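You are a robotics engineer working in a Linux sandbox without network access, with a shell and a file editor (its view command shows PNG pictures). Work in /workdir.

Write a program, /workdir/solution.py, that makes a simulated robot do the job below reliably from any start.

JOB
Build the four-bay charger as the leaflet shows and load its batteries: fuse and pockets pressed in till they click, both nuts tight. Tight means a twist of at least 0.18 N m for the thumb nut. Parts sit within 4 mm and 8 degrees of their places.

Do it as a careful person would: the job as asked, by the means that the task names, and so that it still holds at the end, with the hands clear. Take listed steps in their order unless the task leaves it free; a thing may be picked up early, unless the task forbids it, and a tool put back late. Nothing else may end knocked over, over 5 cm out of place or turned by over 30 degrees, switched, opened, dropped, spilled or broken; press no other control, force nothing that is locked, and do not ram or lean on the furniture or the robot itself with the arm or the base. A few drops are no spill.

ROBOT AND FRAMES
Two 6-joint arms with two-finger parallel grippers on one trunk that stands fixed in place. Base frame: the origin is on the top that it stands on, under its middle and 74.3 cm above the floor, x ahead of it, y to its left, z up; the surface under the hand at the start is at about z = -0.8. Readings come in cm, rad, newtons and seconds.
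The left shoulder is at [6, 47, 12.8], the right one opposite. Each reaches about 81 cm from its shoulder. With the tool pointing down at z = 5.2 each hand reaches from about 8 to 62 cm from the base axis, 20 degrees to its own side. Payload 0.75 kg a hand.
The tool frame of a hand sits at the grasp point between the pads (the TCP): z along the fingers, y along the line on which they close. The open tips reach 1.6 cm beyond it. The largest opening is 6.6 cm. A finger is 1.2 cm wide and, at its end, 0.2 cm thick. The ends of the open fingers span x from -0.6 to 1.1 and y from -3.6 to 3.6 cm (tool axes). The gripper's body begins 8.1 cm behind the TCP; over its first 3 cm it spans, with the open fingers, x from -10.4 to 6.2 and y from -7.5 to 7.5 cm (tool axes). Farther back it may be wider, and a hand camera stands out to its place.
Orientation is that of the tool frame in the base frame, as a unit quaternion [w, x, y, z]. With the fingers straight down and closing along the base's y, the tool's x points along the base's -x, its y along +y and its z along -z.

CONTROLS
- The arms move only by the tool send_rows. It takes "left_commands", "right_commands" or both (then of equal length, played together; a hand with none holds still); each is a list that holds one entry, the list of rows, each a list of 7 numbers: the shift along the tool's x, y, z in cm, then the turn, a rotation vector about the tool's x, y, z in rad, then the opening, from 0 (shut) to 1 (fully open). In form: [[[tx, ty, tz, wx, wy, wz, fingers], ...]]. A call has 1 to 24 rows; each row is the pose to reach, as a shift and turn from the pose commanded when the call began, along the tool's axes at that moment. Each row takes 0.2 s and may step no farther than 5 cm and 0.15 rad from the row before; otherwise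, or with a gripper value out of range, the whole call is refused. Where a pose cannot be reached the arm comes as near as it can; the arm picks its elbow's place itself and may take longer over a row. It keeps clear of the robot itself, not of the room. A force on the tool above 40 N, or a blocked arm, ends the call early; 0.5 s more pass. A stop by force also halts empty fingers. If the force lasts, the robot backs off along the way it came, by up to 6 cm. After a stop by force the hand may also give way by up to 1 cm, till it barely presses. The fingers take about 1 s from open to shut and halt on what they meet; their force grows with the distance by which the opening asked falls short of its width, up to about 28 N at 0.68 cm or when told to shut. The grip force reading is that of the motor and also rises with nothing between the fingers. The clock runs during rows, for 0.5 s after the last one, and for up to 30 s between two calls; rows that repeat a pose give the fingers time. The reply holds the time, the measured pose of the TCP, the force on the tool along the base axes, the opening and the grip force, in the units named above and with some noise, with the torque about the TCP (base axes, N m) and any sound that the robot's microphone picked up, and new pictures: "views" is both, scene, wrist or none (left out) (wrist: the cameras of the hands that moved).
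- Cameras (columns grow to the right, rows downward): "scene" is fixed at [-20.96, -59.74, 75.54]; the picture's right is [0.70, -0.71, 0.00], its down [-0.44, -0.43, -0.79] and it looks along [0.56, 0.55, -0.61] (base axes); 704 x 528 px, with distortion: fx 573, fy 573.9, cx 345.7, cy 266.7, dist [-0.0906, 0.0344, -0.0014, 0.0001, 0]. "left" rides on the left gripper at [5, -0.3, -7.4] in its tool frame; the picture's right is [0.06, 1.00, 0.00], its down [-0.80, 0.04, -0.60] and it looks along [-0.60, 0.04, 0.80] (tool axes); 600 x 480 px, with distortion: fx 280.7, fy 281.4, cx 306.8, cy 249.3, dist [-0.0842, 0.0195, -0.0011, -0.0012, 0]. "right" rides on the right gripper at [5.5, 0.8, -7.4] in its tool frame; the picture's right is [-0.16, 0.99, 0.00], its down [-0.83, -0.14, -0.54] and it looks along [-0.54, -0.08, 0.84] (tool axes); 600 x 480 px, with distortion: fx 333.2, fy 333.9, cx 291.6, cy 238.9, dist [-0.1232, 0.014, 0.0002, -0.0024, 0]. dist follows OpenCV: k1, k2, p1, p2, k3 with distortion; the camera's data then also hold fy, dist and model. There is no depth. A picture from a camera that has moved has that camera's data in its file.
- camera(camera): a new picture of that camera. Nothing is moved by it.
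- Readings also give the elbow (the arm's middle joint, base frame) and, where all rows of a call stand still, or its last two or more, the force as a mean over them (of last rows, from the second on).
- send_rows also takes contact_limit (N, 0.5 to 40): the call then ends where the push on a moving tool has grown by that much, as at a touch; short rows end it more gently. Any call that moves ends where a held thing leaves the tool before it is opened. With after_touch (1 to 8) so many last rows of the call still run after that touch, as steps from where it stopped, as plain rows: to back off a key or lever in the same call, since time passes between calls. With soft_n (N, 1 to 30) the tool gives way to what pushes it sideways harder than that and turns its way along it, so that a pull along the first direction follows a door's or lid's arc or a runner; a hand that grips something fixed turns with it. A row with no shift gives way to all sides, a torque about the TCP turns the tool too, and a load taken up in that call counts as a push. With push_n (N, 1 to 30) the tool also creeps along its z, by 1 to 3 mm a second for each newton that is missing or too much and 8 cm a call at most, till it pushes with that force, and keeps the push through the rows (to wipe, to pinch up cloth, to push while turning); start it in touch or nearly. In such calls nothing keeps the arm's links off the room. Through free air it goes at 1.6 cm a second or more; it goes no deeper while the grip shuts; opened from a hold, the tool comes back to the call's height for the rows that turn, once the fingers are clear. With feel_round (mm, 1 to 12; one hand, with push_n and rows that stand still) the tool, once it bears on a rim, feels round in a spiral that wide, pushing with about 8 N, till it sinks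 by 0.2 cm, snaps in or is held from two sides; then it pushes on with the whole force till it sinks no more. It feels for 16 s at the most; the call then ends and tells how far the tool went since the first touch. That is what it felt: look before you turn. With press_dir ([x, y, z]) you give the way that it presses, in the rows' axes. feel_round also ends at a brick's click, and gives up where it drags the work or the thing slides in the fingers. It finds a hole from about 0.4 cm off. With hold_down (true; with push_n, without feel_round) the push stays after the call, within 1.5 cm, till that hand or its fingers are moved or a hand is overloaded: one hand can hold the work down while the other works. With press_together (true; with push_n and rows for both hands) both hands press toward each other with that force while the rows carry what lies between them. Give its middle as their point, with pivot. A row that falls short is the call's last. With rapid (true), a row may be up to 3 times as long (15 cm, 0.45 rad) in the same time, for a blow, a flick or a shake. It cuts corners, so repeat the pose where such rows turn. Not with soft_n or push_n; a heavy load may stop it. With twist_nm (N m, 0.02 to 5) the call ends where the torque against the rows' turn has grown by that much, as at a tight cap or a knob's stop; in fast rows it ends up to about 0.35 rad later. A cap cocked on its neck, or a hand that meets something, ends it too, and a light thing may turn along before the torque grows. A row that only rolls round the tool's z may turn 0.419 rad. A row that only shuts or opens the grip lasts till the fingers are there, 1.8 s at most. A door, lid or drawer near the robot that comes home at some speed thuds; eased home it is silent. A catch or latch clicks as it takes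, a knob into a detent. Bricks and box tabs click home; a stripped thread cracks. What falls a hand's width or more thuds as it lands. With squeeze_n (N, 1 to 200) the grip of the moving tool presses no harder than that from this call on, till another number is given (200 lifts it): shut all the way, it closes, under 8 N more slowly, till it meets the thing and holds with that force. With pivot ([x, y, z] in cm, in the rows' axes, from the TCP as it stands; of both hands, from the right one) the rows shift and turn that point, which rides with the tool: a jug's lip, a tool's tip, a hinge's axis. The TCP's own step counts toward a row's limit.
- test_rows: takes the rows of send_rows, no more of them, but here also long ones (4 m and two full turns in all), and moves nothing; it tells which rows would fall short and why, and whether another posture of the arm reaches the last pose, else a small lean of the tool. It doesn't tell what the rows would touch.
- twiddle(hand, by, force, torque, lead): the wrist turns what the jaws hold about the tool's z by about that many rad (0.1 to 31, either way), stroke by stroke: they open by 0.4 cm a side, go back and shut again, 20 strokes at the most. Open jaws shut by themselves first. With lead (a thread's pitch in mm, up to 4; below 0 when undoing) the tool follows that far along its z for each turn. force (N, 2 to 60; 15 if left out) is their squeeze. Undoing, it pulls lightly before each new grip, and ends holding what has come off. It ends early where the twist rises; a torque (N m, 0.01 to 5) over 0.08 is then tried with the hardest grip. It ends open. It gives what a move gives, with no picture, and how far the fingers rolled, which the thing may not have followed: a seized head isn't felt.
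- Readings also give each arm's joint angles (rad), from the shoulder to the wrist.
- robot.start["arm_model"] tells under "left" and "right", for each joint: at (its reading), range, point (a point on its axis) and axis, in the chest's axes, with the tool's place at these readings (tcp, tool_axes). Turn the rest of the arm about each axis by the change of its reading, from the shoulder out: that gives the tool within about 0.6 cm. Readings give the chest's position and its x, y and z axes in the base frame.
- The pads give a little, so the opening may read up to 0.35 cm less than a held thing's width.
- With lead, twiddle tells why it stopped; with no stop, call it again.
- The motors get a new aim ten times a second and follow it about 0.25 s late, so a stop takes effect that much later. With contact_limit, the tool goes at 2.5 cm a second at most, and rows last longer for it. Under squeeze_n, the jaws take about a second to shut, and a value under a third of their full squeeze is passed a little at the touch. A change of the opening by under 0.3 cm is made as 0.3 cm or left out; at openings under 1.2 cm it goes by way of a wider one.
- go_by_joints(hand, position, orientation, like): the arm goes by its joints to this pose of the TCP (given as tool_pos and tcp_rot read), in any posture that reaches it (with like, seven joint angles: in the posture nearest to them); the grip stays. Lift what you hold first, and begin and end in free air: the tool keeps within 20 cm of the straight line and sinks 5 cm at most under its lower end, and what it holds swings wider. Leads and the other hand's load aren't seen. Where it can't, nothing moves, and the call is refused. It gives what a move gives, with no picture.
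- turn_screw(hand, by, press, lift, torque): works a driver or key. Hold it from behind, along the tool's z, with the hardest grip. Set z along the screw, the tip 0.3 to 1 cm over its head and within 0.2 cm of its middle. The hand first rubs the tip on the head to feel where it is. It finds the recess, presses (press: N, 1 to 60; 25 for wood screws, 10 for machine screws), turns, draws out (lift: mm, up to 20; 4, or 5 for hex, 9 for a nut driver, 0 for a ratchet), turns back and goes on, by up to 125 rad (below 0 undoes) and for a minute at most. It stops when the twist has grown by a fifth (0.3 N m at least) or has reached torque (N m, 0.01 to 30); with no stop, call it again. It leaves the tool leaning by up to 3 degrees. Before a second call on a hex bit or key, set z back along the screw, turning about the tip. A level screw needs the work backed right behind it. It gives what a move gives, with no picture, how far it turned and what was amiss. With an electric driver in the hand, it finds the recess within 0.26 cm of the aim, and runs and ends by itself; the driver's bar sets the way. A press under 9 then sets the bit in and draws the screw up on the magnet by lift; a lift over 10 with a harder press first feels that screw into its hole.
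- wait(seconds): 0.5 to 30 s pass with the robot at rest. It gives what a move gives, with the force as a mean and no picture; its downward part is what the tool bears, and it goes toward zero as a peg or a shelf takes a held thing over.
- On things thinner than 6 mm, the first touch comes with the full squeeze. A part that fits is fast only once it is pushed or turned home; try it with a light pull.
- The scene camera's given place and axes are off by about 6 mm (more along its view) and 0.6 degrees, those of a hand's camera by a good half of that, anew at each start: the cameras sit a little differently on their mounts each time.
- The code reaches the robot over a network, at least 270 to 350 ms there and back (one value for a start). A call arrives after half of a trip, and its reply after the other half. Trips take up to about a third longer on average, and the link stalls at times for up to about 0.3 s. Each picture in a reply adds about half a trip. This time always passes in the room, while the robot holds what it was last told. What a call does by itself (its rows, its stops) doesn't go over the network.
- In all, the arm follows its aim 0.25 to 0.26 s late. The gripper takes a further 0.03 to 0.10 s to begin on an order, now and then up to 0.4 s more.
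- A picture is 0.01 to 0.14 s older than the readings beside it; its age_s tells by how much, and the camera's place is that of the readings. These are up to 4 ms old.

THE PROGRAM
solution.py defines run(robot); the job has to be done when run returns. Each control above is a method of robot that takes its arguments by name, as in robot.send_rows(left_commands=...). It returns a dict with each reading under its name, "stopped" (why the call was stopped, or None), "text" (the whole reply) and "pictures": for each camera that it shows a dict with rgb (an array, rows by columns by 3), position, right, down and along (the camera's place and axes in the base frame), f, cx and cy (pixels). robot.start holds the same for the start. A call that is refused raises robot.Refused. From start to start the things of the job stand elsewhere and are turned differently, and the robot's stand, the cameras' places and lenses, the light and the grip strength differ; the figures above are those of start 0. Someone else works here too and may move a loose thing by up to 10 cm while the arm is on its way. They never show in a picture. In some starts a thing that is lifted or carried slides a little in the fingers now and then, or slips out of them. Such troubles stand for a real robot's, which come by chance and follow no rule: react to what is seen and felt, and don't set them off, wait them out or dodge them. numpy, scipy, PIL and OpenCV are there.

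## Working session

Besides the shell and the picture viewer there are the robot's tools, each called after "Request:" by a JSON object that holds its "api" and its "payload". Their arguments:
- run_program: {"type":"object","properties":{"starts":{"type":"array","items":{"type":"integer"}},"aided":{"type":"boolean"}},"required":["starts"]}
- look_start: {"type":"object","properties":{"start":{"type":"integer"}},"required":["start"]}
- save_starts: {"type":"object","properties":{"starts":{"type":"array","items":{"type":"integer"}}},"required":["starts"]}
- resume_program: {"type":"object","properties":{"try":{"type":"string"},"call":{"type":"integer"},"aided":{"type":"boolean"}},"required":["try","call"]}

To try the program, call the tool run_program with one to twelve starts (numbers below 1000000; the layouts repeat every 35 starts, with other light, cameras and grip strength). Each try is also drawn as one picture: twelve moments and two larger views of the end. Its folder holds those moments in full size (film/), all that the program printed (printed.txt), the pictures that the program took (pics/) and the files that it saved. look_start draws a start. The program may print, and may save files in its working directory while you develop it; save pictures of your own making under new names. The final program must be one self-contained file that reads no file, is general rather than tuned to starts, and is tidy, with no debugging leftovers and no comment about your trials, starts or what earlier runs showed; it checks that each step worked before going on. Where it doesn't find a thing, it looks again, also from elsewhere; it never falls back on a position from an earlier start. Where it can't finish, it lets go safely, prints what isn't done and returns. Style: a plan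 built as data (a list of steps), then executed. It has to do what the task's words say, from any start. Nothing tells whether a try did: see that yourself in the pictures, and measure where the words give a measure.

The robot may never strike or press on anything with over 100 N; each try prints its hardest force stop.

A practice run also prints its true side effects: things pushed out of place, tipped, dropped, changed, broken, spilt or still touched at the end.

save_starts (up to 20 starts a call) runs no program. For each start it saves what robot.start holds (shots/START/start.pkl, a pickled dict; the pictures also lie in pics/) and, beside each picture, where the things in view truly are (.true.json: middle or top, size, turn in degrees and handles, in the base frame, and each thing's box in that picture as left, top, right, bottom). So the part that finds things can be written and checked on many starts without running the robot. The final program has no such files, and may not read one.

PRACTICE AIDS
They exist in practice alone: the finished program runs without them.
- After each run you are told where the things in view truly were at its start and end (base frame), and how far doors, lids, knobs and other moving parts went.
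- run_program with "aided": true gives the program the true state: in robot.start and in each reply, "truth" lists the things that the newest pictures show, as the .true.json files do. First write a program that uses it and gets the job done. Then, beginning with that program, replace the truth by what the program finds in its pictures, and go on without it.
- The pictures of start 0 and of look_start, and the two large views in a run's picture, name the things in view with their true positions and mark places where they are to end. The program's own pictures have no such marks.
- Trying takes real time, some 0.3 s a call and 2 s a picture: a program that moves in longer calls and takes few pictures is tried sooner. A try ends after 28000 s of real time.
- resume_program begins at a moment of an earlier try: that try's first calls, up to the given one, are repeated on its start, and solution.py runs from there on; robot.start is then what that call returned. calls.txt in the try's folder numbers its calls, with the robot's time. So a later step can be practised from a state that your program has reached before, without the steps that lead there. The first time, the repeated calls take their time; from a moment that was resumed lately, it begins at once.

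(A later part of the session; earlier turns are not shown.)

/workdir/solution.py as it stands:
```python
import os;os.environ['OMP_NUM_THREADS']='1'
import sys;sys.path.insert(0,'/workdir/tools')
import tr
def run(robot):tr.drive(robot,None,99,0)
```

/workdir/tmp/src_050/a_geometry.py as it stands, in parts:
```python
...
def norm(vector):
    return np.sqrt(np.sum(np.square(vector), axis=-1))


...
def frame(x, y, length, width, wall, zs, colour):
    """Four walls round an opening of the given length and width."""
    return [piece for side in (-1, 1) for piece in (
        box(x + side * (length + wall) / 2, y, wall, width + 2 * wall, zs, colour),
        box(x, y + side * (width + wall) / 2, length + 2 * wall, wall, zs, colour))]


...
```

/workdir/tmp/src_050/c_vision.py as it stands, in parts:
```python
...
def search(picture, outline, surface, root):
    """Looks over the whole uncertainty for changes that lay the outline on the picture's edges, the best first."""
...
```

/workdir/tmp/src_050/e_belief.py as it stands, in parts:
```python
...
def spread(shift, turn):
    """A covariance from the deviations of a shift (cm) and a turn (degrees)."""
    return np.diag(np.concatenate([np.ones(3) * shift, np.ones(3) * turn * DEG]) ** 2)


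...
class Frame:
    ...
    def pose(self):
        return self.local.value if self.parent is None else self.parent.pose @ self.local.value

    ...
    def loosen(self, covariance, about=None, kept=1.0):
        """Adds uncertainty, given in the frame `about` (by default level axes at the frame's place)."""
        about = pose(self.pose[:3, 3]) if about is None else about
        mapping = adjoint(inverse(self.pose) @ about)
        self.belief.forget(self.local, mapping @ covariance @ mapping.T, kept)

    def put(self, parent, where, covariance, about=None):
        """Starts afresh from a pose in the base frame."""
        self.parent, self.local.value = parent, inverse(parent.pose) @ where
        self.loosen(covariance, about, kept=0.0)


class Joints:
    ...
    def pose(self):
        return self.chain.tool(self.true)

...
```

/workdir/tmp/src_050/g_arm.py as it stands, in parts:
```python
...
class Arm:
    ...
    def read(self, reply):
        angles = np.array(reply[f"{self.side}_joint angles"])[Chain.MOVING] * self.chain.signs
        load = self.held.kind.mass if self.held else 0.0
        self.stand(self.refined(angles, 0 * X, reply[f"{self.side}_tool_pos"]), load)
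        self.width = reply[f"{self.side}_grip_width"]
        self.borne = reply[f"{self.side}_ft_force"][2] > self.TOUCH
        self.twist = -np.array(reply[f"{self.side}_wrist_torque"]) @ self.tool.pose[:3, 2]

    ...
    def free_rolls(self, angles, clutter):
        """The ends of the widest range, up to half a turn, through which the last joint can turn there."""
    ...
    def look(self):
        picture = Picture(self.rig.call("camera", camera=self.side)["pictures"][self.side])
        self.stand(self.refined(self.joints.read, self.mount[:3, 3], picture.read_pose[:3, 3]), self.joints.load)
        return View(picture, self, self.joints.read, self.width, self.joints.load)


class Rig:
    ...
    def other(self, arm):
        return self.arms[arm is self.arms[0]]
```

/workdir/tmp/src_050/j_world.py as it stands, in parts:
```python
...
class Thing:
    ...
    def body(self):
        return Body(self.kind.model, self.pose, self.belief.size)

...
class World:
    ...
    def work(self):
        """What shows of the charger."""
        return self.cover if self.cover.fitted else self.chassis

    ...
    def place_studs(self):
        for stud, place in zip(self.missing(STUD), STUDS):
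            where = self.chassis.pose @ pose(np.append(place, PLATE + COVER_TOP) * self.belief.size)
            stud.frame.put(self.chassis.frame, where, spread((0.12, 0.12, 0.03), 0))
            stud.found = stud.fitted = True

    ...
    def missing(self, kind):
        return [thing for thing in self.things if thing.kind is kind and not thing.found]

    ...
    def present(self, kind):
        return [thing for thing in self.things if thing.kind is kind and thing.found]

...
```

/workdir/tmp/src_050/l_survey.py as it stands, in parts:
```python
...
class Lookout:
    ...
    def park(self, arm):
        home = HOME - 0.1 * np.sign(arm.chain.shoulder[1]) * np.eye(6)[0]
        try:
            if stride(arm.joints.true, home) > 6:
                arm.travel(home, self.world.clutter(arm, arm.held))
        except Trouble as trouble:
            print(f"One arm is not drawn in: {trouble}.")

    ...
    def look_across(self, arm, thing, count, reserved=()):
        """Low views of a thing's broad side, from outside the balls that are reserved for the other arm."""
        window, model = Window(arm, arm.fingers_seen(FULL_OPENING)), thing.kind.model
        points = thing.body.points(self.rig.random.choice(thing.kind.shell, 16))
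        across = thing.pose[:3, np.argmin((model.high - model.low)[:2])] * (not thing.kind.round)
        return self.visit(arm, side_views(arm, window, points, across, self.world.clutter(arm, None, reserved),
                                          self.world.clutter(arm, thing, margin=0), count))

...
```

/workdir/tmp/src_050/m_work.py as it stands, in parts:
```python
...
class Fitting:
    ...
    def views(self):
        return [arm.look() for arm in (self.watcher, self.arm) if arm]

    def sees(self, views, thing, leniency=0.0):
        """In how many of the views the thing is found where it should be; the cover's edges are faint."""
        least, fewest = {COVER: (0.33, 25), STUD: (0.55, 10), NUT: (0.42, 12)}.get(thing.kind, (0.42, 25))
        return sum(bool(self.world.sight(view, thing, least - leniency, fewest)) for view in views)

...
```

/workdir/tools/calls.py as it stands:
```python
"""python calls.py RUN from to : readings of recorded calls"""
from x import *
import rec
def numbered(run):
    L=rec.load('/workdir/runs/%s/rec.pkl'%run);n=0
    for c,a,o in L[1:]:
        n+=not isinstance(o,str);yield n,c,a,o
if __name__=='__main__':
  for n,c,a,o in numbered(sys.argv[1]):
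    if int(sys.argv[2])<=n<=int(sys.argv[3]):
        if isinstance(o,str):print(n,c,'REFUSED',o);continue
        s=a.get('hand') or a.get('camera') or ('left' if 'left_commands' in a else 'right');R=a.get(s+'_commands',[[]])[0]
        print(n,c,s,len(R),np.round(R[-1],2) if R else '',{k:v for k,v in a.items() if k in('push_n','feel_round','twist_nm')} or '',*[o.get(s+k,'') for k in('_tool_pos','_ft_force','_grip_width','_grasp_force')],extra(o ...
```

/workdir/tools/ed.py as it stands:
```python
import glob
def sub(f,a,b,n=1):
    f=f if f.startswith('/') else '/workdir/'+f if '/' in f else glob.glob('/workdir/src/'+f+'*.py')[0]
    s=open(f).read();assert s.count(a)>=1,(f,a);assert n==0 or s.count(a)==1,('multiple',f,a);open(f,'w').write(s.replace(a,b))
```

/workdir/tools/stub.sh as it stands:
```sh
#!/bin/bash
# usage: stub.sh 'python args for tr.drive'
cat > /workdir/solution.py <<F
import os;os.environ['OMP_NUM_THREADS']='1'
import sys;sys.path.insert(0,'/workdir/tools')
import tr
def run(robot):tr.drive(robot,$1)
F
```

```bash
cd /workdir/tools && for r in 81 82; do awk '/STEP 8/,/STEP 9/' ../runs/050_start$r/log.txt | grep -v "FAIL 0.00" | cut -c1-130 | head -75; echo; done
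```

```text
 426 STEP 8
 426 CARRY cover left final from [42. 27.] tilt 0 0 w1.16 cost 3.5
 430    sight l cover ok 0.51 n390 s4.8 [ -5.  -14.9   1.4   0.    0.5   0.1] T[  3 -32  -1] t0
 431    settle 0 0.033
 434   grasp [-0.4  0.   0.2 -0.  -0.1  0. ] w1.27
 436    sight l cover ok 0.53 n300 s0.5 [ 1.   0.   0.7 -0.1 -0.1 -0.2] T[  3 -30   0] t0
 439    sight l cover ok 0.57 n303 s1.8 [ 3.5  0.   0.1  0.2 -0.2 -0. ] T[-5 26  0] t1
 441    sight r chassis ok 0.73 n230 s0.8 [-0. -0.  0.  0.  0.  0.] T[-1  0 -9] t0
 441    sight r cover ok 0.44 n392 s1.7 [ 3.6  0.  -0.3 -0.  -0.2 -0. ] T[-5 22  0] t1
 443    settle 1 0.071
 445    sight r chassis ok 0.58 n82 s0.2 [ 0.  0. -0. -0. -0. -0.] T[-1  0 -9] t0
 445    sight r cover ok 0.35 n333 s1.6 [ 1.   0.   0.3 -0.   0.1  0. ] T[-4 21  0] t1
 445    sight l cover ok 0.51 n301 s2.7 [-1.8 -0.  -0.2  0.   0.7  0.1] T[-4 22  0] t1
 453    settle 8 0.021
 454    dip 0.95 [-0.9  0.3  9.6 -0.   0.2 -0.1] F[-4  7  0] w1.29
 456    sight r chassis ok 0.67 n68 s0.7 [-0.5  1.4 -0.   0.   0.   0.1] T[ 1  1 -9] t0
 456    sight r cover ok 0.39 n411 s1.5 [ 5.9  0.1  0.9  0.1 -3.8  0.1] T[-4 20 -1] t4
 456    sight l cover ok 0.48 n300 s0.9 [ 0.4 -0.1  0.1 -0.1  0.   0.1] T[-4 20 -1] t4
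 456 !! The cover: it came down on the rim.
 459    sight l cover ok 0.52 n306 s0.7 [ 1.4 -0.  -0.1  0.   0.  -0.1] T[-3 18 -1] t4
 476    sight r chassis ok 0.75 n369 s0.7 [ 0.3 -0.9  0.  -0.  -0.  -0. ] T[ 0  1 -9] t0
 476    sight r chassis ok 0.76 n346 s0.6 [ 0.  -0.2  0.  -0.  -0.  -0. ] T[-1  0 -9] t0
 476    sight r chassis ok 0.71 n285 s1.1 [ 0.2  0.1 -0.  -0.  -0.  -0. ] T[ 0  0 -9] t0
 476    sight r chassis ok 0.71 n322 s1.0 [-0.   0.1 -0.   0.   0.   0. ] T[ 0  0 -9] t0
 476    sight r chassis ok 0.76 n305 s1.9 [ 0.   0.2 -0.   0.   0.   0. ] T[ 0  0 -9] t0
 476    sight r chassis ok 0.73 n234 s1.4 [-0.1 -0.1  0.   0.   0.   0. ] T[ 0  0 -9] t0
 476    sight r chassis ok 0.74 n257 s1.2 [ 0.  -0.1  0.  -0.  -0.  -0. ] T[ 0  0 -9] t0
 476   work seen in 7 T[ 0  0 -9] t0
 476 CARRY cover left final from [36. 44.] tilt 19 3 w1.27 cost 2.3
 481    sight l cover ok 0.52 n290 s0.5 [ 0.   0.  -0.   0.1  0.3  0. ] T[-4 18  0] t1
 485    sight r chassis ok 0.76 n220 s1.1 [ 0.1 -0.  -0.  -0.  -0.  -0. ] T[ 0  0 -9] t0
 485    sight r cover ok 0.52 n322 s1.9 [ 3.2 -0.1 -0.6 -0.2 -0.2  0.2] T[-3 15  0] t1
 486    settle 0 0.387
 488    sight r chassis ok 0.65 n127 s0.7 [-0. -0.  0. -0. -0. -0.] T[ 0  0 -9] t0
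 488    sight r cover ok 0.37 n405 s5.1 [-5.9  0.  -1.2  0.1  6.2 -0.4] T[-3 14  2] t7
 488    sight l cover ok 0.51 n245 s2.5 [-0.5 -0.1  0.3 -0.1  0.7  0.3] T[-3 14  2] t7
 488    settle 0 0.755
 488 !! The cover: something is in the way over its seat.
 492    sight l cover ok 0.56 n229 s1.4 [ 2.  -0.3  0.  -0.2  0.4 -0.1] T[-2 12  2] t7
 509    sight r chassis ok 0.73 n363 s1.1 [ 0.6  0.  -0.  -0.  -0.  -0.1] T[ 0  0 -9] t0
 509    sight r chassis ok 0.72 n277 s1.1 [-0.3 -0.1  0.   0.   0.   0. ] T[ 0  0 -9] t0
 509    sight r chassis ok 0.74 n380 s0.7 [-0. -0.  0. -0. -0. -0.] T[ 0  0 -9] t0
 509    sight r chassis ok 0.75 n353 s0.7 [ 0.2  0.  -0.   0.   0.   0. ] T[ 0  0 -9] t0
 509    sight r chassis ok 0.74 n448 s0.9 [-0.  -0.1  0.  -0.  -0.  -0. ] T[ 0  0 -9] t0
 509    sight r chassis ok 0.69 n323 s1.1 [-0.1 -0.   0.  -0.  -0.  -0. ] T[ 0  0 -9] t0
 509   work seen in 6 T[ 0  0 -9] t0
 509 CARRY cover left final from [36. 44.] tilt 19 4 w1.27 cost 2.2
 513    sight l cover ok 0.74 n252 s4.7 [ 8.1  0.2 -1.5  0.2  2.1 -0. ] T[-1  1  0] t2
 516    sight r chassis ok 0.80 n40 s0.7 [-0. -0.  0.  0.  0.  0.] T[ 0  0 -9] t0
 516    sight r cover ok 0.79 n362 s1.4 [ 1.7 -0.  -1.2 -0.2  0.5  0.2] T[ 0 -1 -1] t2
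 523    settle 6 0.046
 525    sight r cover ok 0.84 n422 s1.0 [-0.1  0.   0.   0.1  0.2 -0.1] T[ 0 -1  0] t1
 525    sight l cover ok 0.79 n246 s1.3 [ 0.6  0.1  0.7  0.1 -0.   0. ] T[ 0 -1  0] t1
 525    settle 0 0.033
 526    dip 1.52 [ 0.5  0.3  8.1  0.   0.5 -0.1] F[-2  2 -1] w1.27
 528    sight r chassis FAIL 0.81 n8 s0.3 [0. 0. 0. 0. 0. 0.] T[ 0  0 -9] t0
 528    sight r cover ok 0.84 n361 s0.5 [ 0.2 -0.1  0.4 -0.1 -0.1 -0.1] T[ 0 -1  1] t0
 528    sight l cover ok 0.80 n240 s0.9 [-0.2  0.1 -0.3  0.1  0.1  0.1] T[ 0 -1  1] t0
 528   insert [ 0.   0.5  7.   0.   0.6 -0.1] F[-2  2 -1] w1.27
 529   lower [ 1.4  0.2  0.8 -0.1 -0.  -0.2] F[ 1 -1 10] w1.29
 529   release [ 1.4  0.2  0.8 -0.1 -0.  -0.2] F[ 1 -1 10] w1.29
 534    sight l chassis FAIL 0.29 n13 s0.8 [0. 0. 0. 0. 0. 0.] T[ 0  0 -8] t0
 534    sight r chassis FAIL 0.65 n15 s0.4 [0. 0. 0. 0. 0. 0.] T[ 0  0 -8] t0
 534    sight r cover ok 0.86 n408 s0.3 [-0.1  0.1 -0.6 -0.  -0.  -0. ] T[-1 -1  0] t0
 534    sight l cover ok 0.81 n312 s1.5 [-0.1  0.3 -0.   0.2  0.1  0.1] T[-1 -1  0] t0
 534   check [ 1.2  0.6  0.2  0.1  0.1 -0.1] F[-1  0 -3] w3.28
 534 STEP 9

 419 STEP 8
 419 CARRY cover left final from [37. 43.] tilt 0 0 w1.21 cost 3.2
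 423    sight l cover FAIL 0.23 n352 s0.8 [0. 0. 0. 0. 0. 0.] T[-46  18   3] t0
 423 !! The cover: it is not where it was.
 439   search 0.80 [41. 41.  4.] [-0. -0.  1.] T[ 2 -6  4] t0 | 0.76 [41. 41.  4.] [-0. -0.  1.] T[ 2 -4  3] t0
 439 CARRY cover left final from [41. 41.] tilt 0 0 w1.21 cost 3.2
 442    sight l cover ok 0.80 n356 s0.5 [-0.1  0.3  0.2  0.3  0.1 -0.2] T[ 2 -5  5] t0
 443    settle 0 0.008
 446   grasp [ 0.2  0.   0.5 -0.  -0.   0. ] w1.35
 448    sight l cover ok 0.76 n275 s0.4 [ 0.2 -0.3 -0.5 -0.4  0.1 -0. ] T[ 2 -6  4] t0
 453    sight l cover ok 0.69 n266 s0.3 [-0.  -0.   0.1 -0.1 -0.   0. ] T[ 1 -4  1] t1
 455    sight r chassis ok 0.72 n252 s1.6 [ 0. -0.  0.  0. -0. -0.] T[ 1 -2 -7] t0
 455    sight r cover ok 0.73 n401 s1.5 [ 0.2 -0.1  0.2 -0.2 -0.2  0.1] T[ 1 -3  1] t1
 456    settle 0 0.025
 458    sight r chassis ok 0.54 n110 s0.6 [-0.  0. -0. -0.  0.  0.] T[ 1 -2 -7] t0
 458    sight r cover ok 0.71 n379 s0.5 [-0.4  0.   0.   0.   0.1  0. ] T[ 1 -2  1] t1
 458    sight l cover ok 0.77 n272 s1.5 [ 0.1  0.2 -0.2  0.1  0.1 -0.1] T[ 1 -2  1] t1
 458    settle 0 0.030
 459    dip 1.31 [-1.7 -0.1  9.1  0.1  0.6  0. ] F[1 0 0] w1.35
 461    sight r chassis ok 0.59 n93 s2.3 [ 4.4  1.3  0.  -0.   0.   0.1] T[ 3 -6 -7] t0
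 461    sight r cover ok 0.72 n383 s0.6 [-0.5 -0.   0.  -0.  -0.   0.2] T[ 1 -2  2] t0
 461    sight l cover ok 0.78 n270 s1.0 [ 0.4  0.1 -0.   0.1  0.  -0.1] T[ 1 -2  2] t0
 461 !! The cover: it came down on the rim.
 464    sight l cover ok 0.68 n270 s0.3 [ 0.2 -0.  -0.1  0.   0.1 -0. ] T[ 0 -3  1] t1
 481    sight r chassis ok 0.71 n242 s1.7 [-3.9  0.7 -0.   0.  -0.  -0.2] T[ 3 -3 -7] t0
 481    sight r chassis ok 0.63 n326 s2.1 [-0.6 -0.6 -0.  -0.   0.   0.2] T[ 3 -2 -7] t0
 481    sight r chassis ok 0.70 n327 s1.6 [ 0.  -0.3  0.   0.  -0.  -0. ] T[ 2 -2 -7] t0
 481    sight r chassis ok 0.71 n286 s1.3 [-0.1 -0.1  0.   0.  -0.  -0. ] T[ 2 -2 -7] t0
 481    sight r chassis ok 0.73 n339 s0.6 [ 0.  -0.1  0.   0.  -0.  -0. ] T[ 2 -2 -7] t0
 481    sight r chassis ok 0.68 n320 s2.6 [-0.2 -0.1 -0.  -0.   0.   0. ] T[ 2 -2 -7] t0
 481    sight r chassis ok 0.68 n330 s1.3 [ 0.1 -0.   0.  -0.   0.   0. ] T[ 2 -2 -7] t0
 481   work seen in 7 T[ 2 -2 -7] t0
 481 CARRY cover left via [41. 44.] from [35. 44.] tilt 19 0 w1.35 cost 7.7
 485    sight l cover ok 0.71 n267 s0.5 [-0.2  0.1  0.   0.  -0.1  0.1] T[ 2 -6  5] t1
 488   release [-0.9  0.9  3.9  0.   0.3 -0.2] F[-1  0 12] w1.35
 491 CARRY cover left final from [41. 44.] tilt 0 0 w1.21 cost 3.1
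 495    sight l cover ok 0.84 n354 s2.8 [ 0.  -0.   3.3  0.1 -0.3 -0.1] T[ 3 -5  4] t0
 496    settle 0 0.024
 499   grasp [-0.3 -0.   0.4  0.   0.1  0. ] w1.35
 501    sight l cover ok 0.81 n269 s0.6 [-0.3 -0.1  0.8  0.1  0.1  0. ] T[ 2 -5  4] t0
 505    sight l cover ok 0.67 n274 s0.3 [ 0.1 -0.1  0.1 -0.1 -0.1 -0. ] T[ 1 -3  2] t1
 508    sight r chassis ok 0.60 n62 s0.9 [ 0. -0.  0.  0. -0.  0.] T[ 2 -2 -7] t0
 508    sight r cover ok 0.53 n395 s1.3 [-0.2 -0.4 -0.9 -0.4 -0.  -0.2] T[ 1 -2  1] t1
 509    settle 0 0.026
 511    sight r chassis FAIL 0.38 n18 s0.3 [0. 0. 0. 0. 0. 0.] T[ 2 -2 -7] t0
 511    sight r cover ok 0.63 n397 s0.8 [-0.1 -0.1 -0.1 -0.1  0.1  0.1] T[ 0 -3  1] t1
 511    sight l cover ok 0.81 n269 s2.0 [0.3 0.4 0.7 0.2 0.  0. ] T[ 1 -3  1] t1
 511    settle 0 0.026
 512    dip 1.37 [-2.3 -0.3  6.9  0.   0.9  0.3] F[-2  5 -1] w1.35
 514    sight l chassis FAIL 0.75 n10 s0.4 [0. 0. 0. 0. 0. 0.] T[ 2 -2 -7] t0
 514    sight r chassis ok 0.57 n35 s0.6 [ 0.9  0.4  0.  -0.   0.   0.1] T[ 2 -3 -7] t0
 514    sight r cover ok 0.62 n333 s0.7 [-0.2 -0.1 -0.3 -0.1  0.1 -0.1] T[ 1 -2  1] t1
 514    sight l cover ok 0.79 n264 s1.4 [ 0.3  0.2  0.4  0.1 -0.2  0.1] T[ 1 -2  1] t1
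 514   insert [-2.6 -0.4  7.5  0.1  0.8  0.2] F[-2  5 -1] w1.35
 515   lower [-0.4 -0.8 -0.7 -0.1  0.2  0. ] F[-1  0 12] w1.35
 515   release [-0.4 -0.8 -0.7 -0.1  0.2  0. ] F[-1  0 12] w1.35
 520    sight l chassis FAIL 0.29 n38 s1.2 [0. 0. 0. 0. 0. 0.] T[ 2 -3 -7] t0
 520    sight r cover ok 0.71 n324 s0.5 [-0.  -0.2  0.2 -0.1  0.1 -0.1] T[ 0 -2  1] t0
 520    sight l cover ok 0.81 n335 s0.9 [-0.   0.1  0.4  0.  -0.1  0. ] T[ 0 -2  2] t0
 520   check [-0.4 -0.9 -0.1 -0.1  0.2  0. ] F[ 0 -1 -3] w3.23
 520 STEP 9
```

```bash
cd /workdir/tools && cat > /tmp/t.py <<'E'
import glob,re,numpy as np
S={}
for f in sorted(glob.glob('/workdir/runs/0[45][0-9]_start*/log.txt')):
    L=open(f).read().split('\n')
    for i,l in enumerate(L):
        m=re.search(r'CARRY (.*?) (left|right)',l)
        if m and 'from [3' not in l or m and ' 4' not in l.split('from')[1][:12]:
            for k,x in enumerate(L[i+1:i+3]):
                s=re.search(r'sight . %s (ok|FAIL) (\S+) n(\d+) s(\S+) \[([^\]]*)\]'%m[1],x)
                if s:
                    v=np.array(s[5].split(),float);nxt=[y for y in L[i+1:i+14] if '!!' in y or 'grasp' in y][:1]
                    S.setdefault(m[1],[]).append((s[1],float(s[2]),int(s[3]),float(s[4]),np.linalg.norm(v[:3]),f[14:26]+l[:5],nxt[0][5:50] if nxt else ''));break
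for k,v in S.items():
    ok=[e for e in v if e[0]=='ok'];a=np.array([e[1:5] for e in ok])
    print(k,len(ok),'match',np.percentile(a[:,0],[0,2,10,50]).round(2),'strain',np.percentile(a[:,2],[50,90,98,100]).round(1),'shift',np.percentile(a[:,3],[50,90,98,100]).round(1))
    for e in ok:
        if e[4]>6.5 or e[3]>4:print('    ',e[1],e[2],e[3],round(e[4],1),e[5],e[6])
print()
for f in sorted(glob.glob('/workdir/runs/0[45][0479]_start*/log.txt')):
    t=open(f).read()
    if 'STEP 8' in t and 'STEP 9' in t:
        t=t[t.index('STEP 8'):t.index('STEP 9')];t=t[:t.index(' dip ')] if ' dip ' in t[t.index('grasp'):] and t.index(' dip ')>t.index('grasp') else t
        print([int(n) for n in re.findall(r'chassis ok \S+ n(\d+)',t)][:3],end=' ')
E
python3 - < /tmp/t.py; sed -n '/^def side_views/,$p' ../src/h_views.py
```

```text
card 228 match [0.43 0.5  0.59 0.67] strain [0.9 1.7 2.4 4.5] shift [1.  2.3 3.1 5.8]
     0.61 518 4.5 5.4 049_start76/ 287  !! The card: the fingers did not get hold of 
power supply 62 match [0.45 0.64 0.82 0.87] strain [0.6 1.3 2.9 3.7] shift [ 1.1  1.8  8.1 11.2]
     0.81 197 3.7 9.5 049_start74/ 430  !! The power supply: the fingers did not get 
     0.6 431 3.3 11.2 050_start89/ 228    grasp [ 0.8  0.   0.  -0.  -0.  -0. ] w4.08
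capacitor 55 match [0.43 0.52 0.63 0.74] strain [1.  2.  2.9 3.3] shift [1.2 2.4 4.3 8.4]
     0.69 206 3.0 8.4 047_start51/ 289    grasp [ 0.2 -0.   0.3  0.   0.1 -0. ] w1.90
fan 56 match [0.55 0.57 0.65 0.76] strain [0.9 1.5 1.8 1.8] shift [1.3 2.3 2.9 4.2]
fuse 186 match [0.49 0.54 0.61 0.7 ] strain [1.  1.8 2.7 5.1] shift [ 1.   2.2  3.8 17.1]
     0.57 264 5.1 17.1 049_start72/ 538    grasp [ 0.2 -0.  -0.4  0.  -0.1  0. ] w2.64
cover 49 match [0.51 0.63 0.75 0.83] strain [0.7 1.3 2.9 4.8] shift [ 1.   1.9  3.8 15.8]
     0.51 390 4.8 15.8 050_start81/ 426    grasp [-0.4  0.   0.2 -0.  -0.1  0. ] w1.27
nut 185 match [0.47 0.49 0.54 0.7 ] strain [0.9 1.4 1.8 2.1] shift [0.9 1.9 2.6 3. ]
pocket 493 match [0.45 0.57 0.63 0.72] strain [1.5 2.3 2.9 3.8] shift [ 1.5  3.4  4.8 10.2]
     0.56 280 2.5 6.5 041_start18/ 767    grasp [-1.3 -0.  -1.2 -0.  -0.   0. ] w3.33
     0.82 331 3.3 10.2 044_start49/1002    grasp [-0.9 -0.   0.9  0.   0.3  0. ] w2.36
     0.73 258 3.1 6.8 047_start47/1778    grasp [ 0.5 -0.   0.2  0.   0.1  0. ] w2.21
     0.75 200 2.9 8.8 047_start48/1355    grasp [-0.6  0.   0.7 -0.  -0.   0. ] w3.14
     0.78 218 2.6 7.0 047_start52/1480    grasp [-0.9 -0.  -0.4 -0.  -0.1 -0. ] w3.02
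     0.74 304 3.8 6.7 047_start54/ 762    grasp [ 0.7  0.   1.1  0.   0.  -0. ] w3.34
     0.72 309 2.5 7.8 050_start84/ 891    grasp [-0.3  0.   1.5  0.   0.2 -0. ] w2.37
pack 224 match [0.44 0.53 0.6  0.73] strain [1.2 2.  2.9 3.4] shift [1.3 2.4 4.1 6.1]

[152, 55] [] [153, 56] [305, 105] [208, 46] [230, 120] [148, 37] [116] [91, 50] [134, 60] [335, 114] [203, 98] [200, 77] [224, 102] [108, 54] [] [162, 80] [163, 31] [148, 64] [131, 40] [36] [69, 39] [149, 59] [204] [222, 98] [136, 49] [] [54] [230, 82] [252, 110] [] [146, 38] [202, 87] [] [237, 91, 46] [71, 33] [37] def side_views(arm, window, points, across, clutter, screens, count):
    """Joint angles from which the points are seen past the screens at a low angle, best along `across`."""
    middle = points.mean(0)
    spans = norm(points - middle).max() + np.array([(10, 22), (22, 42)])
    angles = np.vstack([viewpoints(arm, window, [middle], span, 70 * DEG, clutter) for span in spans])
    eyes, seen = in_cameras(arm, angles, points)
    lines = points + np.linspace(0.03, 0.9, 18)[:, None, None, None] * (eyes[:, None] - points)
    shown = (screens.gaps(dots(lines)) > 0).all(0) & (window.margins(seen) > 15)
    sides, chosen = unit(eyes - middle), []
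    worth = shown.mean(1) * (0.5 * norm(sides[:, :2]) + np.abs(sides @ across)) / norm(eyes - middle)
    for _ in range(min(count, np.count_nonzero(worth))):
        chosen.append(angles[worth.argmax()])
        worth = worth * np.minimum(norm(sides - sides[worth.argmax()]), 1)
    return shortest_round(arm.joints.true, chosen)
```

```bash
cd /workdir/tools && export OMP_NUM_THREADS=1 && python3 - <<'E'
from ed import sub
sub('j_','''        for stud, place in zip(self.missing(STUD), STUDS):
            where = self.chassis.pose @ pose(np.append(place, PLATE + COVER_TOP) * self.belief.size)
            stud.frame.put(self.chassis.frame, where, spread((0.12, 0.12, 0.03), 0))
''','''        """Takes the studs to be in the middle of the cover's holes, till they are seen."""
        height = COVER_TOP + PLATE * (self.work is self.chassis)
        for stud, place in zip(self.present(STUD) or self.missing(STUD), STUDS):
            where = self.work.pose @ pose(np.append(place, height) * self.belief.size)
            stud.frame.put(self.work.frame, where, spread((0.09, 0.09, 0.03), 0))
''')
sub('m_','''        self.work_lost = not self.sees(views[::-1], self.work) and self.step.kind is not COVER
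        if self.base.kind is STUD and self.arm.held and not self.work_lost:
            self.sees(views, self.base)
        return not self.work_lost
''','''        """The cover may hide the chassis, and what shows of that under a lowered cover misleads."""
        covering = self.step.kind is COVER
        if not (covering and self.height < self.rim):
            self.work_lost = not self.sees(views[::-1], self.work) and not covering
        if self.base.kind is STUD and self.arm.held and self.height > self.rim + 0.3 and not self.work_lost:
            if not self.sees(views, self.base) and self.watcher:
                self.world.place_studs()
                self.sees(views, self.base)
        return not self.work_lost
''')
sub('m_','''        arm, self.spun = self.arm, 0.0
''','''        arm, self.spun = self.arm, 0.0
        self.world.place_studs()
''')
sub('m_','''        views = self.lookout.look_across(other, self.thing, 1, reserved)''','''        views = self.lookout.look_across(other, self.base if self.step.kind is COVER else self.thing, 1, reserved)''')
sub('m_','''        views = [arm.look()]
        if not self.sees(views, thing):
''','''        views, expected = [arm.look()], thing.body.middle
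        if not self.sees(views, thing) or norm(thing.body.middle - expected) > 0.9:
''')
sub('m_','''        first, last = arm.free_rolls(''','''        self.lookout.park(self.rig.other(arm))
        self.watcher = None
        first, last = arm.free_rolls(''')
E
grep -n "def put" -B3 -A22 ../src/e_belief.py; grep -n "def loosen" -A8 ../src/e_belief.py; grep -h "stud" ../runs/0{47,49,50}_*/log.txt | awk '{print $5}' | sort | uniq -c
```

```text
106-        mapping = adjoint(inverse(self.pose) @ about)
107-        self.belief.forget(self.local, mapping @ covariance @ mapping.T, kept)
108-
109:    def put(self, parent, where, covariance, about=None):
110-        """Starts afresh from a pose in the base frame."""
111-        self.parent, self.local.value = parent, inverse(parent.pose) @ where
112-        self.loosen(covariance, about, kept=0.0)
113-
114-
115-class Joints:
116-    """The frame at the end of an arm's joints, whose readings are off and whose links sag."""
117-
118-    OFFSETS = np.diag((np.array([1.5, 1.0, 1.5, 3.5, 1.5, 3.0]) * DEG) ** 2)
119-    SAGS = np.diag((np.array([0.0, 0.04, 0.3, 0.5, 0.7, 0.0]) * DEG) ** 2)
120-
121-    def __init__(self, belief, chain):
122-        self.chain, self.read, self.load = chain, np.zeros(6), 0.0
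123-        self.offset = belief.add(np.zeros(6), self.OFFSETS)
124-        self.sag = belief.add(np.array([0.0, 0.01, 0.2, 0.3, 0.2, 0.0]) * DEG, self.SAGS)
125-        self.torques = np.zeros(6)
126-
127-    def set(self, read, load):
128-        self.read, self.load, self.torques = read, load, self.chain.torques(read, load)
129-
130-    def true_for(self, read, load):
131-        return read + self.offset.value + self.sag.value * self.chain.torques(read, load)
103:    def loosen(self, covariance, about=None, kept=1.0):
104-        """Adds uncertainty, given in the frame `about` (by default level axes at the frame's place)."""
105-        about = pose(self.pose[:3, 3]) if about is None else about
106-        mapping = adjoint(inverse(self.pose) @ about)
107-        self.belief.forget(self.local, mapping @ covariance @ mapping.T, kept)
108-
109-    def put(self, parent, where, covariance, about=None):
110-        """Starts afresh from a pose in the base frame."""
111-        self.parent, self.local.value = parent, inverse(parent.pose) @ where
      1 0.6
      1 1.1
      1 2.7
      1 39.3
      1 45.4
      1 9.4
    189 FAIL
     99 ok
```

```bash
cd /workdir/tools && export OMP_NUM_THREADS=1 && python3 - <<'E'
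from ed import sub
sub('m_','''                self.world.place_studs()
                self.sees(views, self.base)''','''                self.base.frame.loosen(self.NUDGE)
                self.sees(views, self.base)''')
sub('m_','''        self.world.place_studs()
        self.lookout.go''','''        if self.base.kind is STUD:
            self.world.place_studs()
        self.lookout.go''')
E
ls ../runs/050_start75/ck_[89]*; ./stub.sh "'050_start75/ck_8',11"; python3 -c "import dev"
```

```text
../runs/050_start75/ck_8_393.pkl
../runs/050_start75/ck_9_452.pkl
```

Request:
{"api": "resume_program", "payload": {"try": "050_start75", "call": 393, "aided": true}}

```text
start 75: the program ran to its end; ended at 1506 s after 387 calls; force stops 0; side effects: none; picture: runs/051_start75/film.png
truly, at the start (base frame, cm): charger chassis middle [29.7, -0.2, 3.1], turned -86.0 degrees; power supply middle [12.8, 5.3, 1.2], turned 87.0 degrees; circuit card middle [48.5, 11.1, 2.1], turned 69.0 degrees; circuit card middle [47.2, 7.9, 2.1], turned 69.0 degrees; circuit card middle [45.9, 4.6, 2.1], turned 69.0 degrees; circuit card middle [44.6, 1.3, 2.1], turned 69.0 degrees; cooling fan middle [16.2, -22.2, 1.5], turned 8.0 degrees; capacitor middle [57.6, -22.5, 1.2], turned -20.0 degrees; charger cover middle [47.6, 38.6, 3.3], turned -149.0 degrees; training pack middle [29.2, -35.3, 3.7], turned 114.0 degrees; training pack middle [33.3, -33.5, 3.7], turned 114.0 degrees; training pack middle [37.3, -31.6, 3.7], turned 114.0 degrees; training pack middle [41.4, -29.8, 3.7], turned 114.0 degrees; fuse middle [22.6, -31.1, 0.0], turned -98.0 degrees; thumb nut middle [13.2, -2.0, 0.3], turned 148.0 degrees; thumb nut middle [46.2, -22.6, 0.3],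 turned -83.0 degrees
truly, at the end (base frame, cm): charger chassis middle [29.3, -0.2, 3.1], turned -87.0 degrees; power supply middle [32.8, 2.6, 2.0], turned 93.0 degrees; circuit card middle [25.5, 5.4, 2.3], turned 93.0 degrees; circuit card middle [25.7, 2.2, 2.3], turned 93.0 degrees; circuit card middle [25.9, -0.9, 2.3], turned 93.0 degrees; circuit card middle [26.1, -3.9, 2.3], turned 93.0 degrees; cooling fan middle [33.1, -3.9, 2.3], turned -87.0 degrees; capacitor middle [33.5, -6.7, 2.0], turned -76.0 degrees; charger cover middle [29.3, -0.3, 4.1], turned 93.0 degrees; training pack middle [29.2, -35.3, 3.7], turned 114.0 degrees; training pack middle [33.3, -33.5, 3.7], turned 114.0 degrees; training pack middle [37.3, -31.6, 3.7], turned 114.0 degrees; training pack middle [41.4, -29.8, 3.7], turned 114.0 degrees; thumb nut middle [28.8, 8.3, 6.2], turned -154.0 degrees; thumb nut middle [29.8, -8.8, 6.2], turned -65.0 degrees; battery pocket middle [29.0, 26.6, 0.7], turned 120.0 degrees
405 The cover: it slipped in the fingers.
DONE
cpu 53
```

```bash
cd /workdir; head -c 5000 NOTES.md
```

```text
(no output)
```

```bash
cd /workdir/tools && export OMP_NUM_THREADS=1 && cat > t_leaf.py <<'E'
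"""rectifies the charger leaflet from a run's pictures -> tmp/leaf_RUN.png"""
from calls import *
import os
sift=cv2.SIFT_create(3000);bf=cv2.BFMatcher()
W,H=900,660
def feats(im):return sift.detectAndCompute(cv2.cvtColor(im,cv2.COLOR_BGR2GRAY),None)
if os.path.exists('/workdir/tmp/leaf_ref.png'):ref=cv2.imread('/workdir/tmp/leaf_ref.png')
else:
    sc=cv2.imread('/workdir/runs/049_start73/pics/000_scene.png');k=704/936
    q=(np.array([(582,522),(748,692),(634,833),(478,690)],np.float32)-(0,474))*k
    ref=cv2.warpPerspective(sc,cv2.getPerspectiveTransform(q.astype(np.float32),np.float32([(0,0),(W,0),(W,H),(0,H)])),(W,H),flags=cv2.INTER_CUBIC)
K,D=feats(ref)
for run in os.environ['RUNS'].split():
    tot=np.zeros((H,W,3));wt=np.zeros((H,W))+1e-9;used=0
    files=sorted(glob.glob('/workdir/runs/%s/pics/*.png'%run))[:70]
    for f in files:
        im=cv2.imread(f);big=cv2.resize(im,None,fx=1.5,fy=1.5,interpolation=cv2.INTER_CUBIC);k,d=feats(big)
        if d is None or len(k)<20:continue
        m=[a for a,b in bf.knnMatch(d,D,k=2) if a.distance<.78*b.distance]
        if len(m)<14:continue
        M,inl=cv2.findHomography(np.float32([k[a.queryIdx].pt for a in m]),np.float32([K[a.trainIdx].pt for a in m]),cv2.RANSAC,5)
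        if M is None or inl.sum()<14:continue
        P=np.float32([K[a.trainIdx].pt for a,i in zip(m,inl) if i])
        if len(np.unique(P.round(),axis=0))<12:continue
        hull=np.zeros((H,W),np.uint8);cv2.fillConvexPoly(hull,cv2.convexHull(P.astype(np.int32)),1)
        near=np.exp(-(cv2.distanceTransform(1-hull,cv2.DIST_L2,3)/150)**2)
        Mi=np.linalg.inv(M);ys,xs=np.mgrid[:H,:W];z=Mi[2,0]*xs+Mi[2,1]*ys+Mi[2,2];res=np.abs(np.linalg.det(Mi)/z**3)
        r=cv2.warpPerspective(big,M,(W,H),flags=cv2.INTER_CUBIC).astype(float)
        ok=cv2.warpPerspective(np.ones(big.shape[:2],np.uint8),M,(W,H))
        if ok.sum()<1e4:continue
        white=np.percentile(r[ok>0],85,axis=0);r=r/white*240
        ok=cv2.erode(ok&(cv2.blur(r.mean(2),(61,61))>70).astype(np.uint8),np.ones((41,41),np.uint8))
        w=ok*res*near;better=w>wt;tot[better]=r[better];wt[better]=w[better];used+=1
    cv2.imwrite('/workdir/tmp/leaf_%s.png'%run,np.clip(tot,0,255).astype(np.uint8));print(run,len(files),used,flush=True)
E
RUNS="049_start73 050_start108" python3 - < t_leaf.py; python3 -c "
import cv2,numpy as np
cv2.imwrite('/workdir/tmp/a.png',np.hstack([cv2.imread('/workdir/tmp/leaf_%s.png'%r) for r in ('049_start73','050_start108')]))"
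```

```text
049_start73 70 37
050_start108 70 19
```

View /workdir/tmp/a.png

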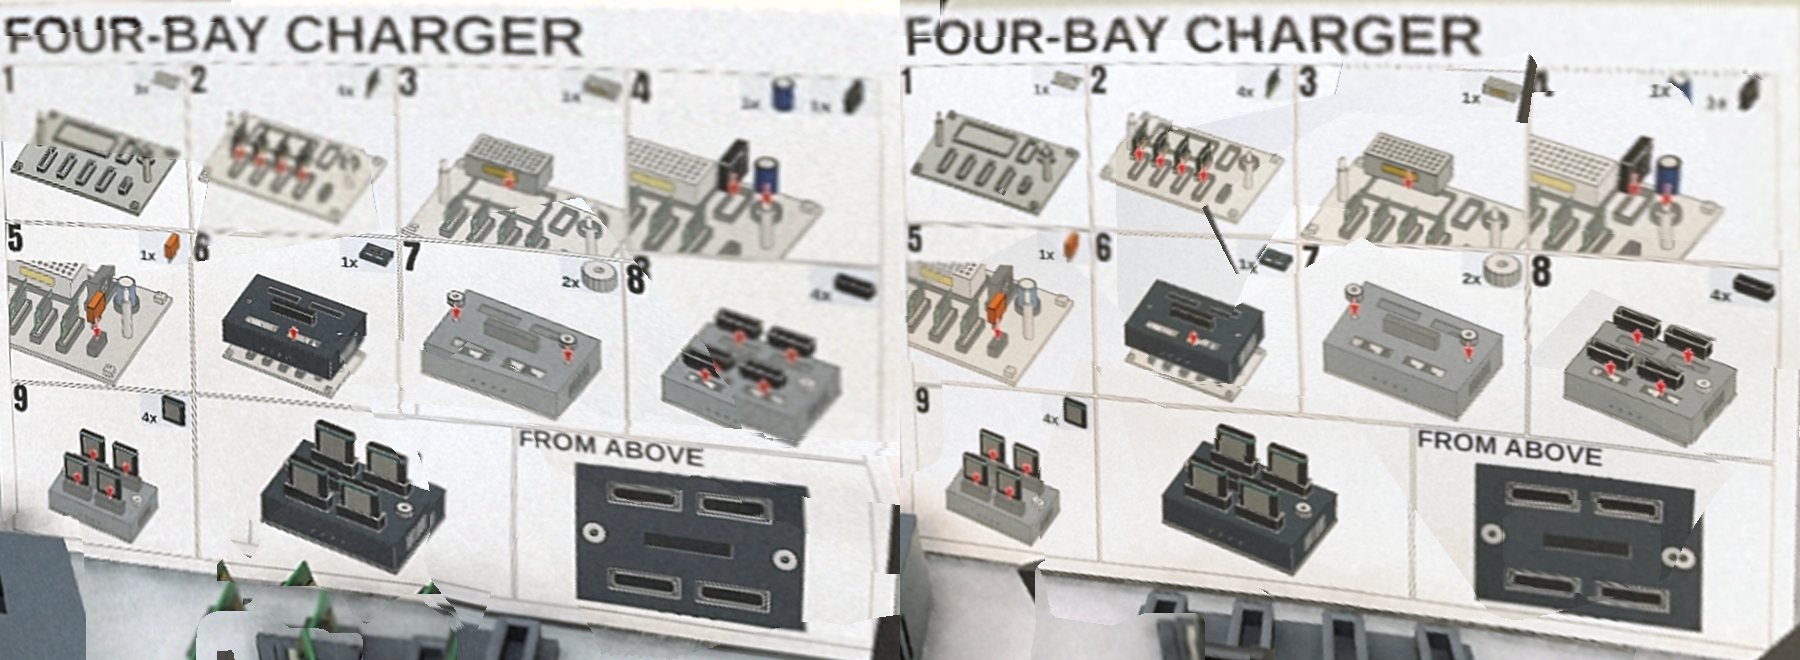

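```bash
cd /workdir/tools && export OMP_NUM_THREADS=1 && cp ../tmp/leaf_050_start108.png ../tmp/leaf_ref.png && sed -i 's/\[:70\]/[:45]/' t_leaf.py && (RUNS="049_start70 049_start71 049_start72 049_start74 050_start75 049_start76 050_start77 047_start78 049_start79 049_start80" python3 - < t_leaf.py > /tmp/o1 2>&1 &  RUNS="050_start81 050_start82 050_start83 050_start84 050_start85 050_start86 050_start87 050_start88 050_start89" python3 - < t_leaf.py > /tmp/o2 2>&1; wait); python3 -c "
import cv2,numpy as np,glob
F=[f for f in sorted(glob.glob('/workdir/tmp/leaf_0*.png')) if '108' not in f]
I=[cv2.putText(cv2.resize(cv2.imread(f)[50:620],(400,253),interpolation=cv2.INTER_AREA),f[-6:-4],(5,245),0,.7,(0,0,255),2) for f in F]
cv2.imwrite('/workdir/tmp/a.png',np.vstack([np.hstack(I[i:i+5]) for i in range(0,20,5)]))"
```

```text
(no output)
```

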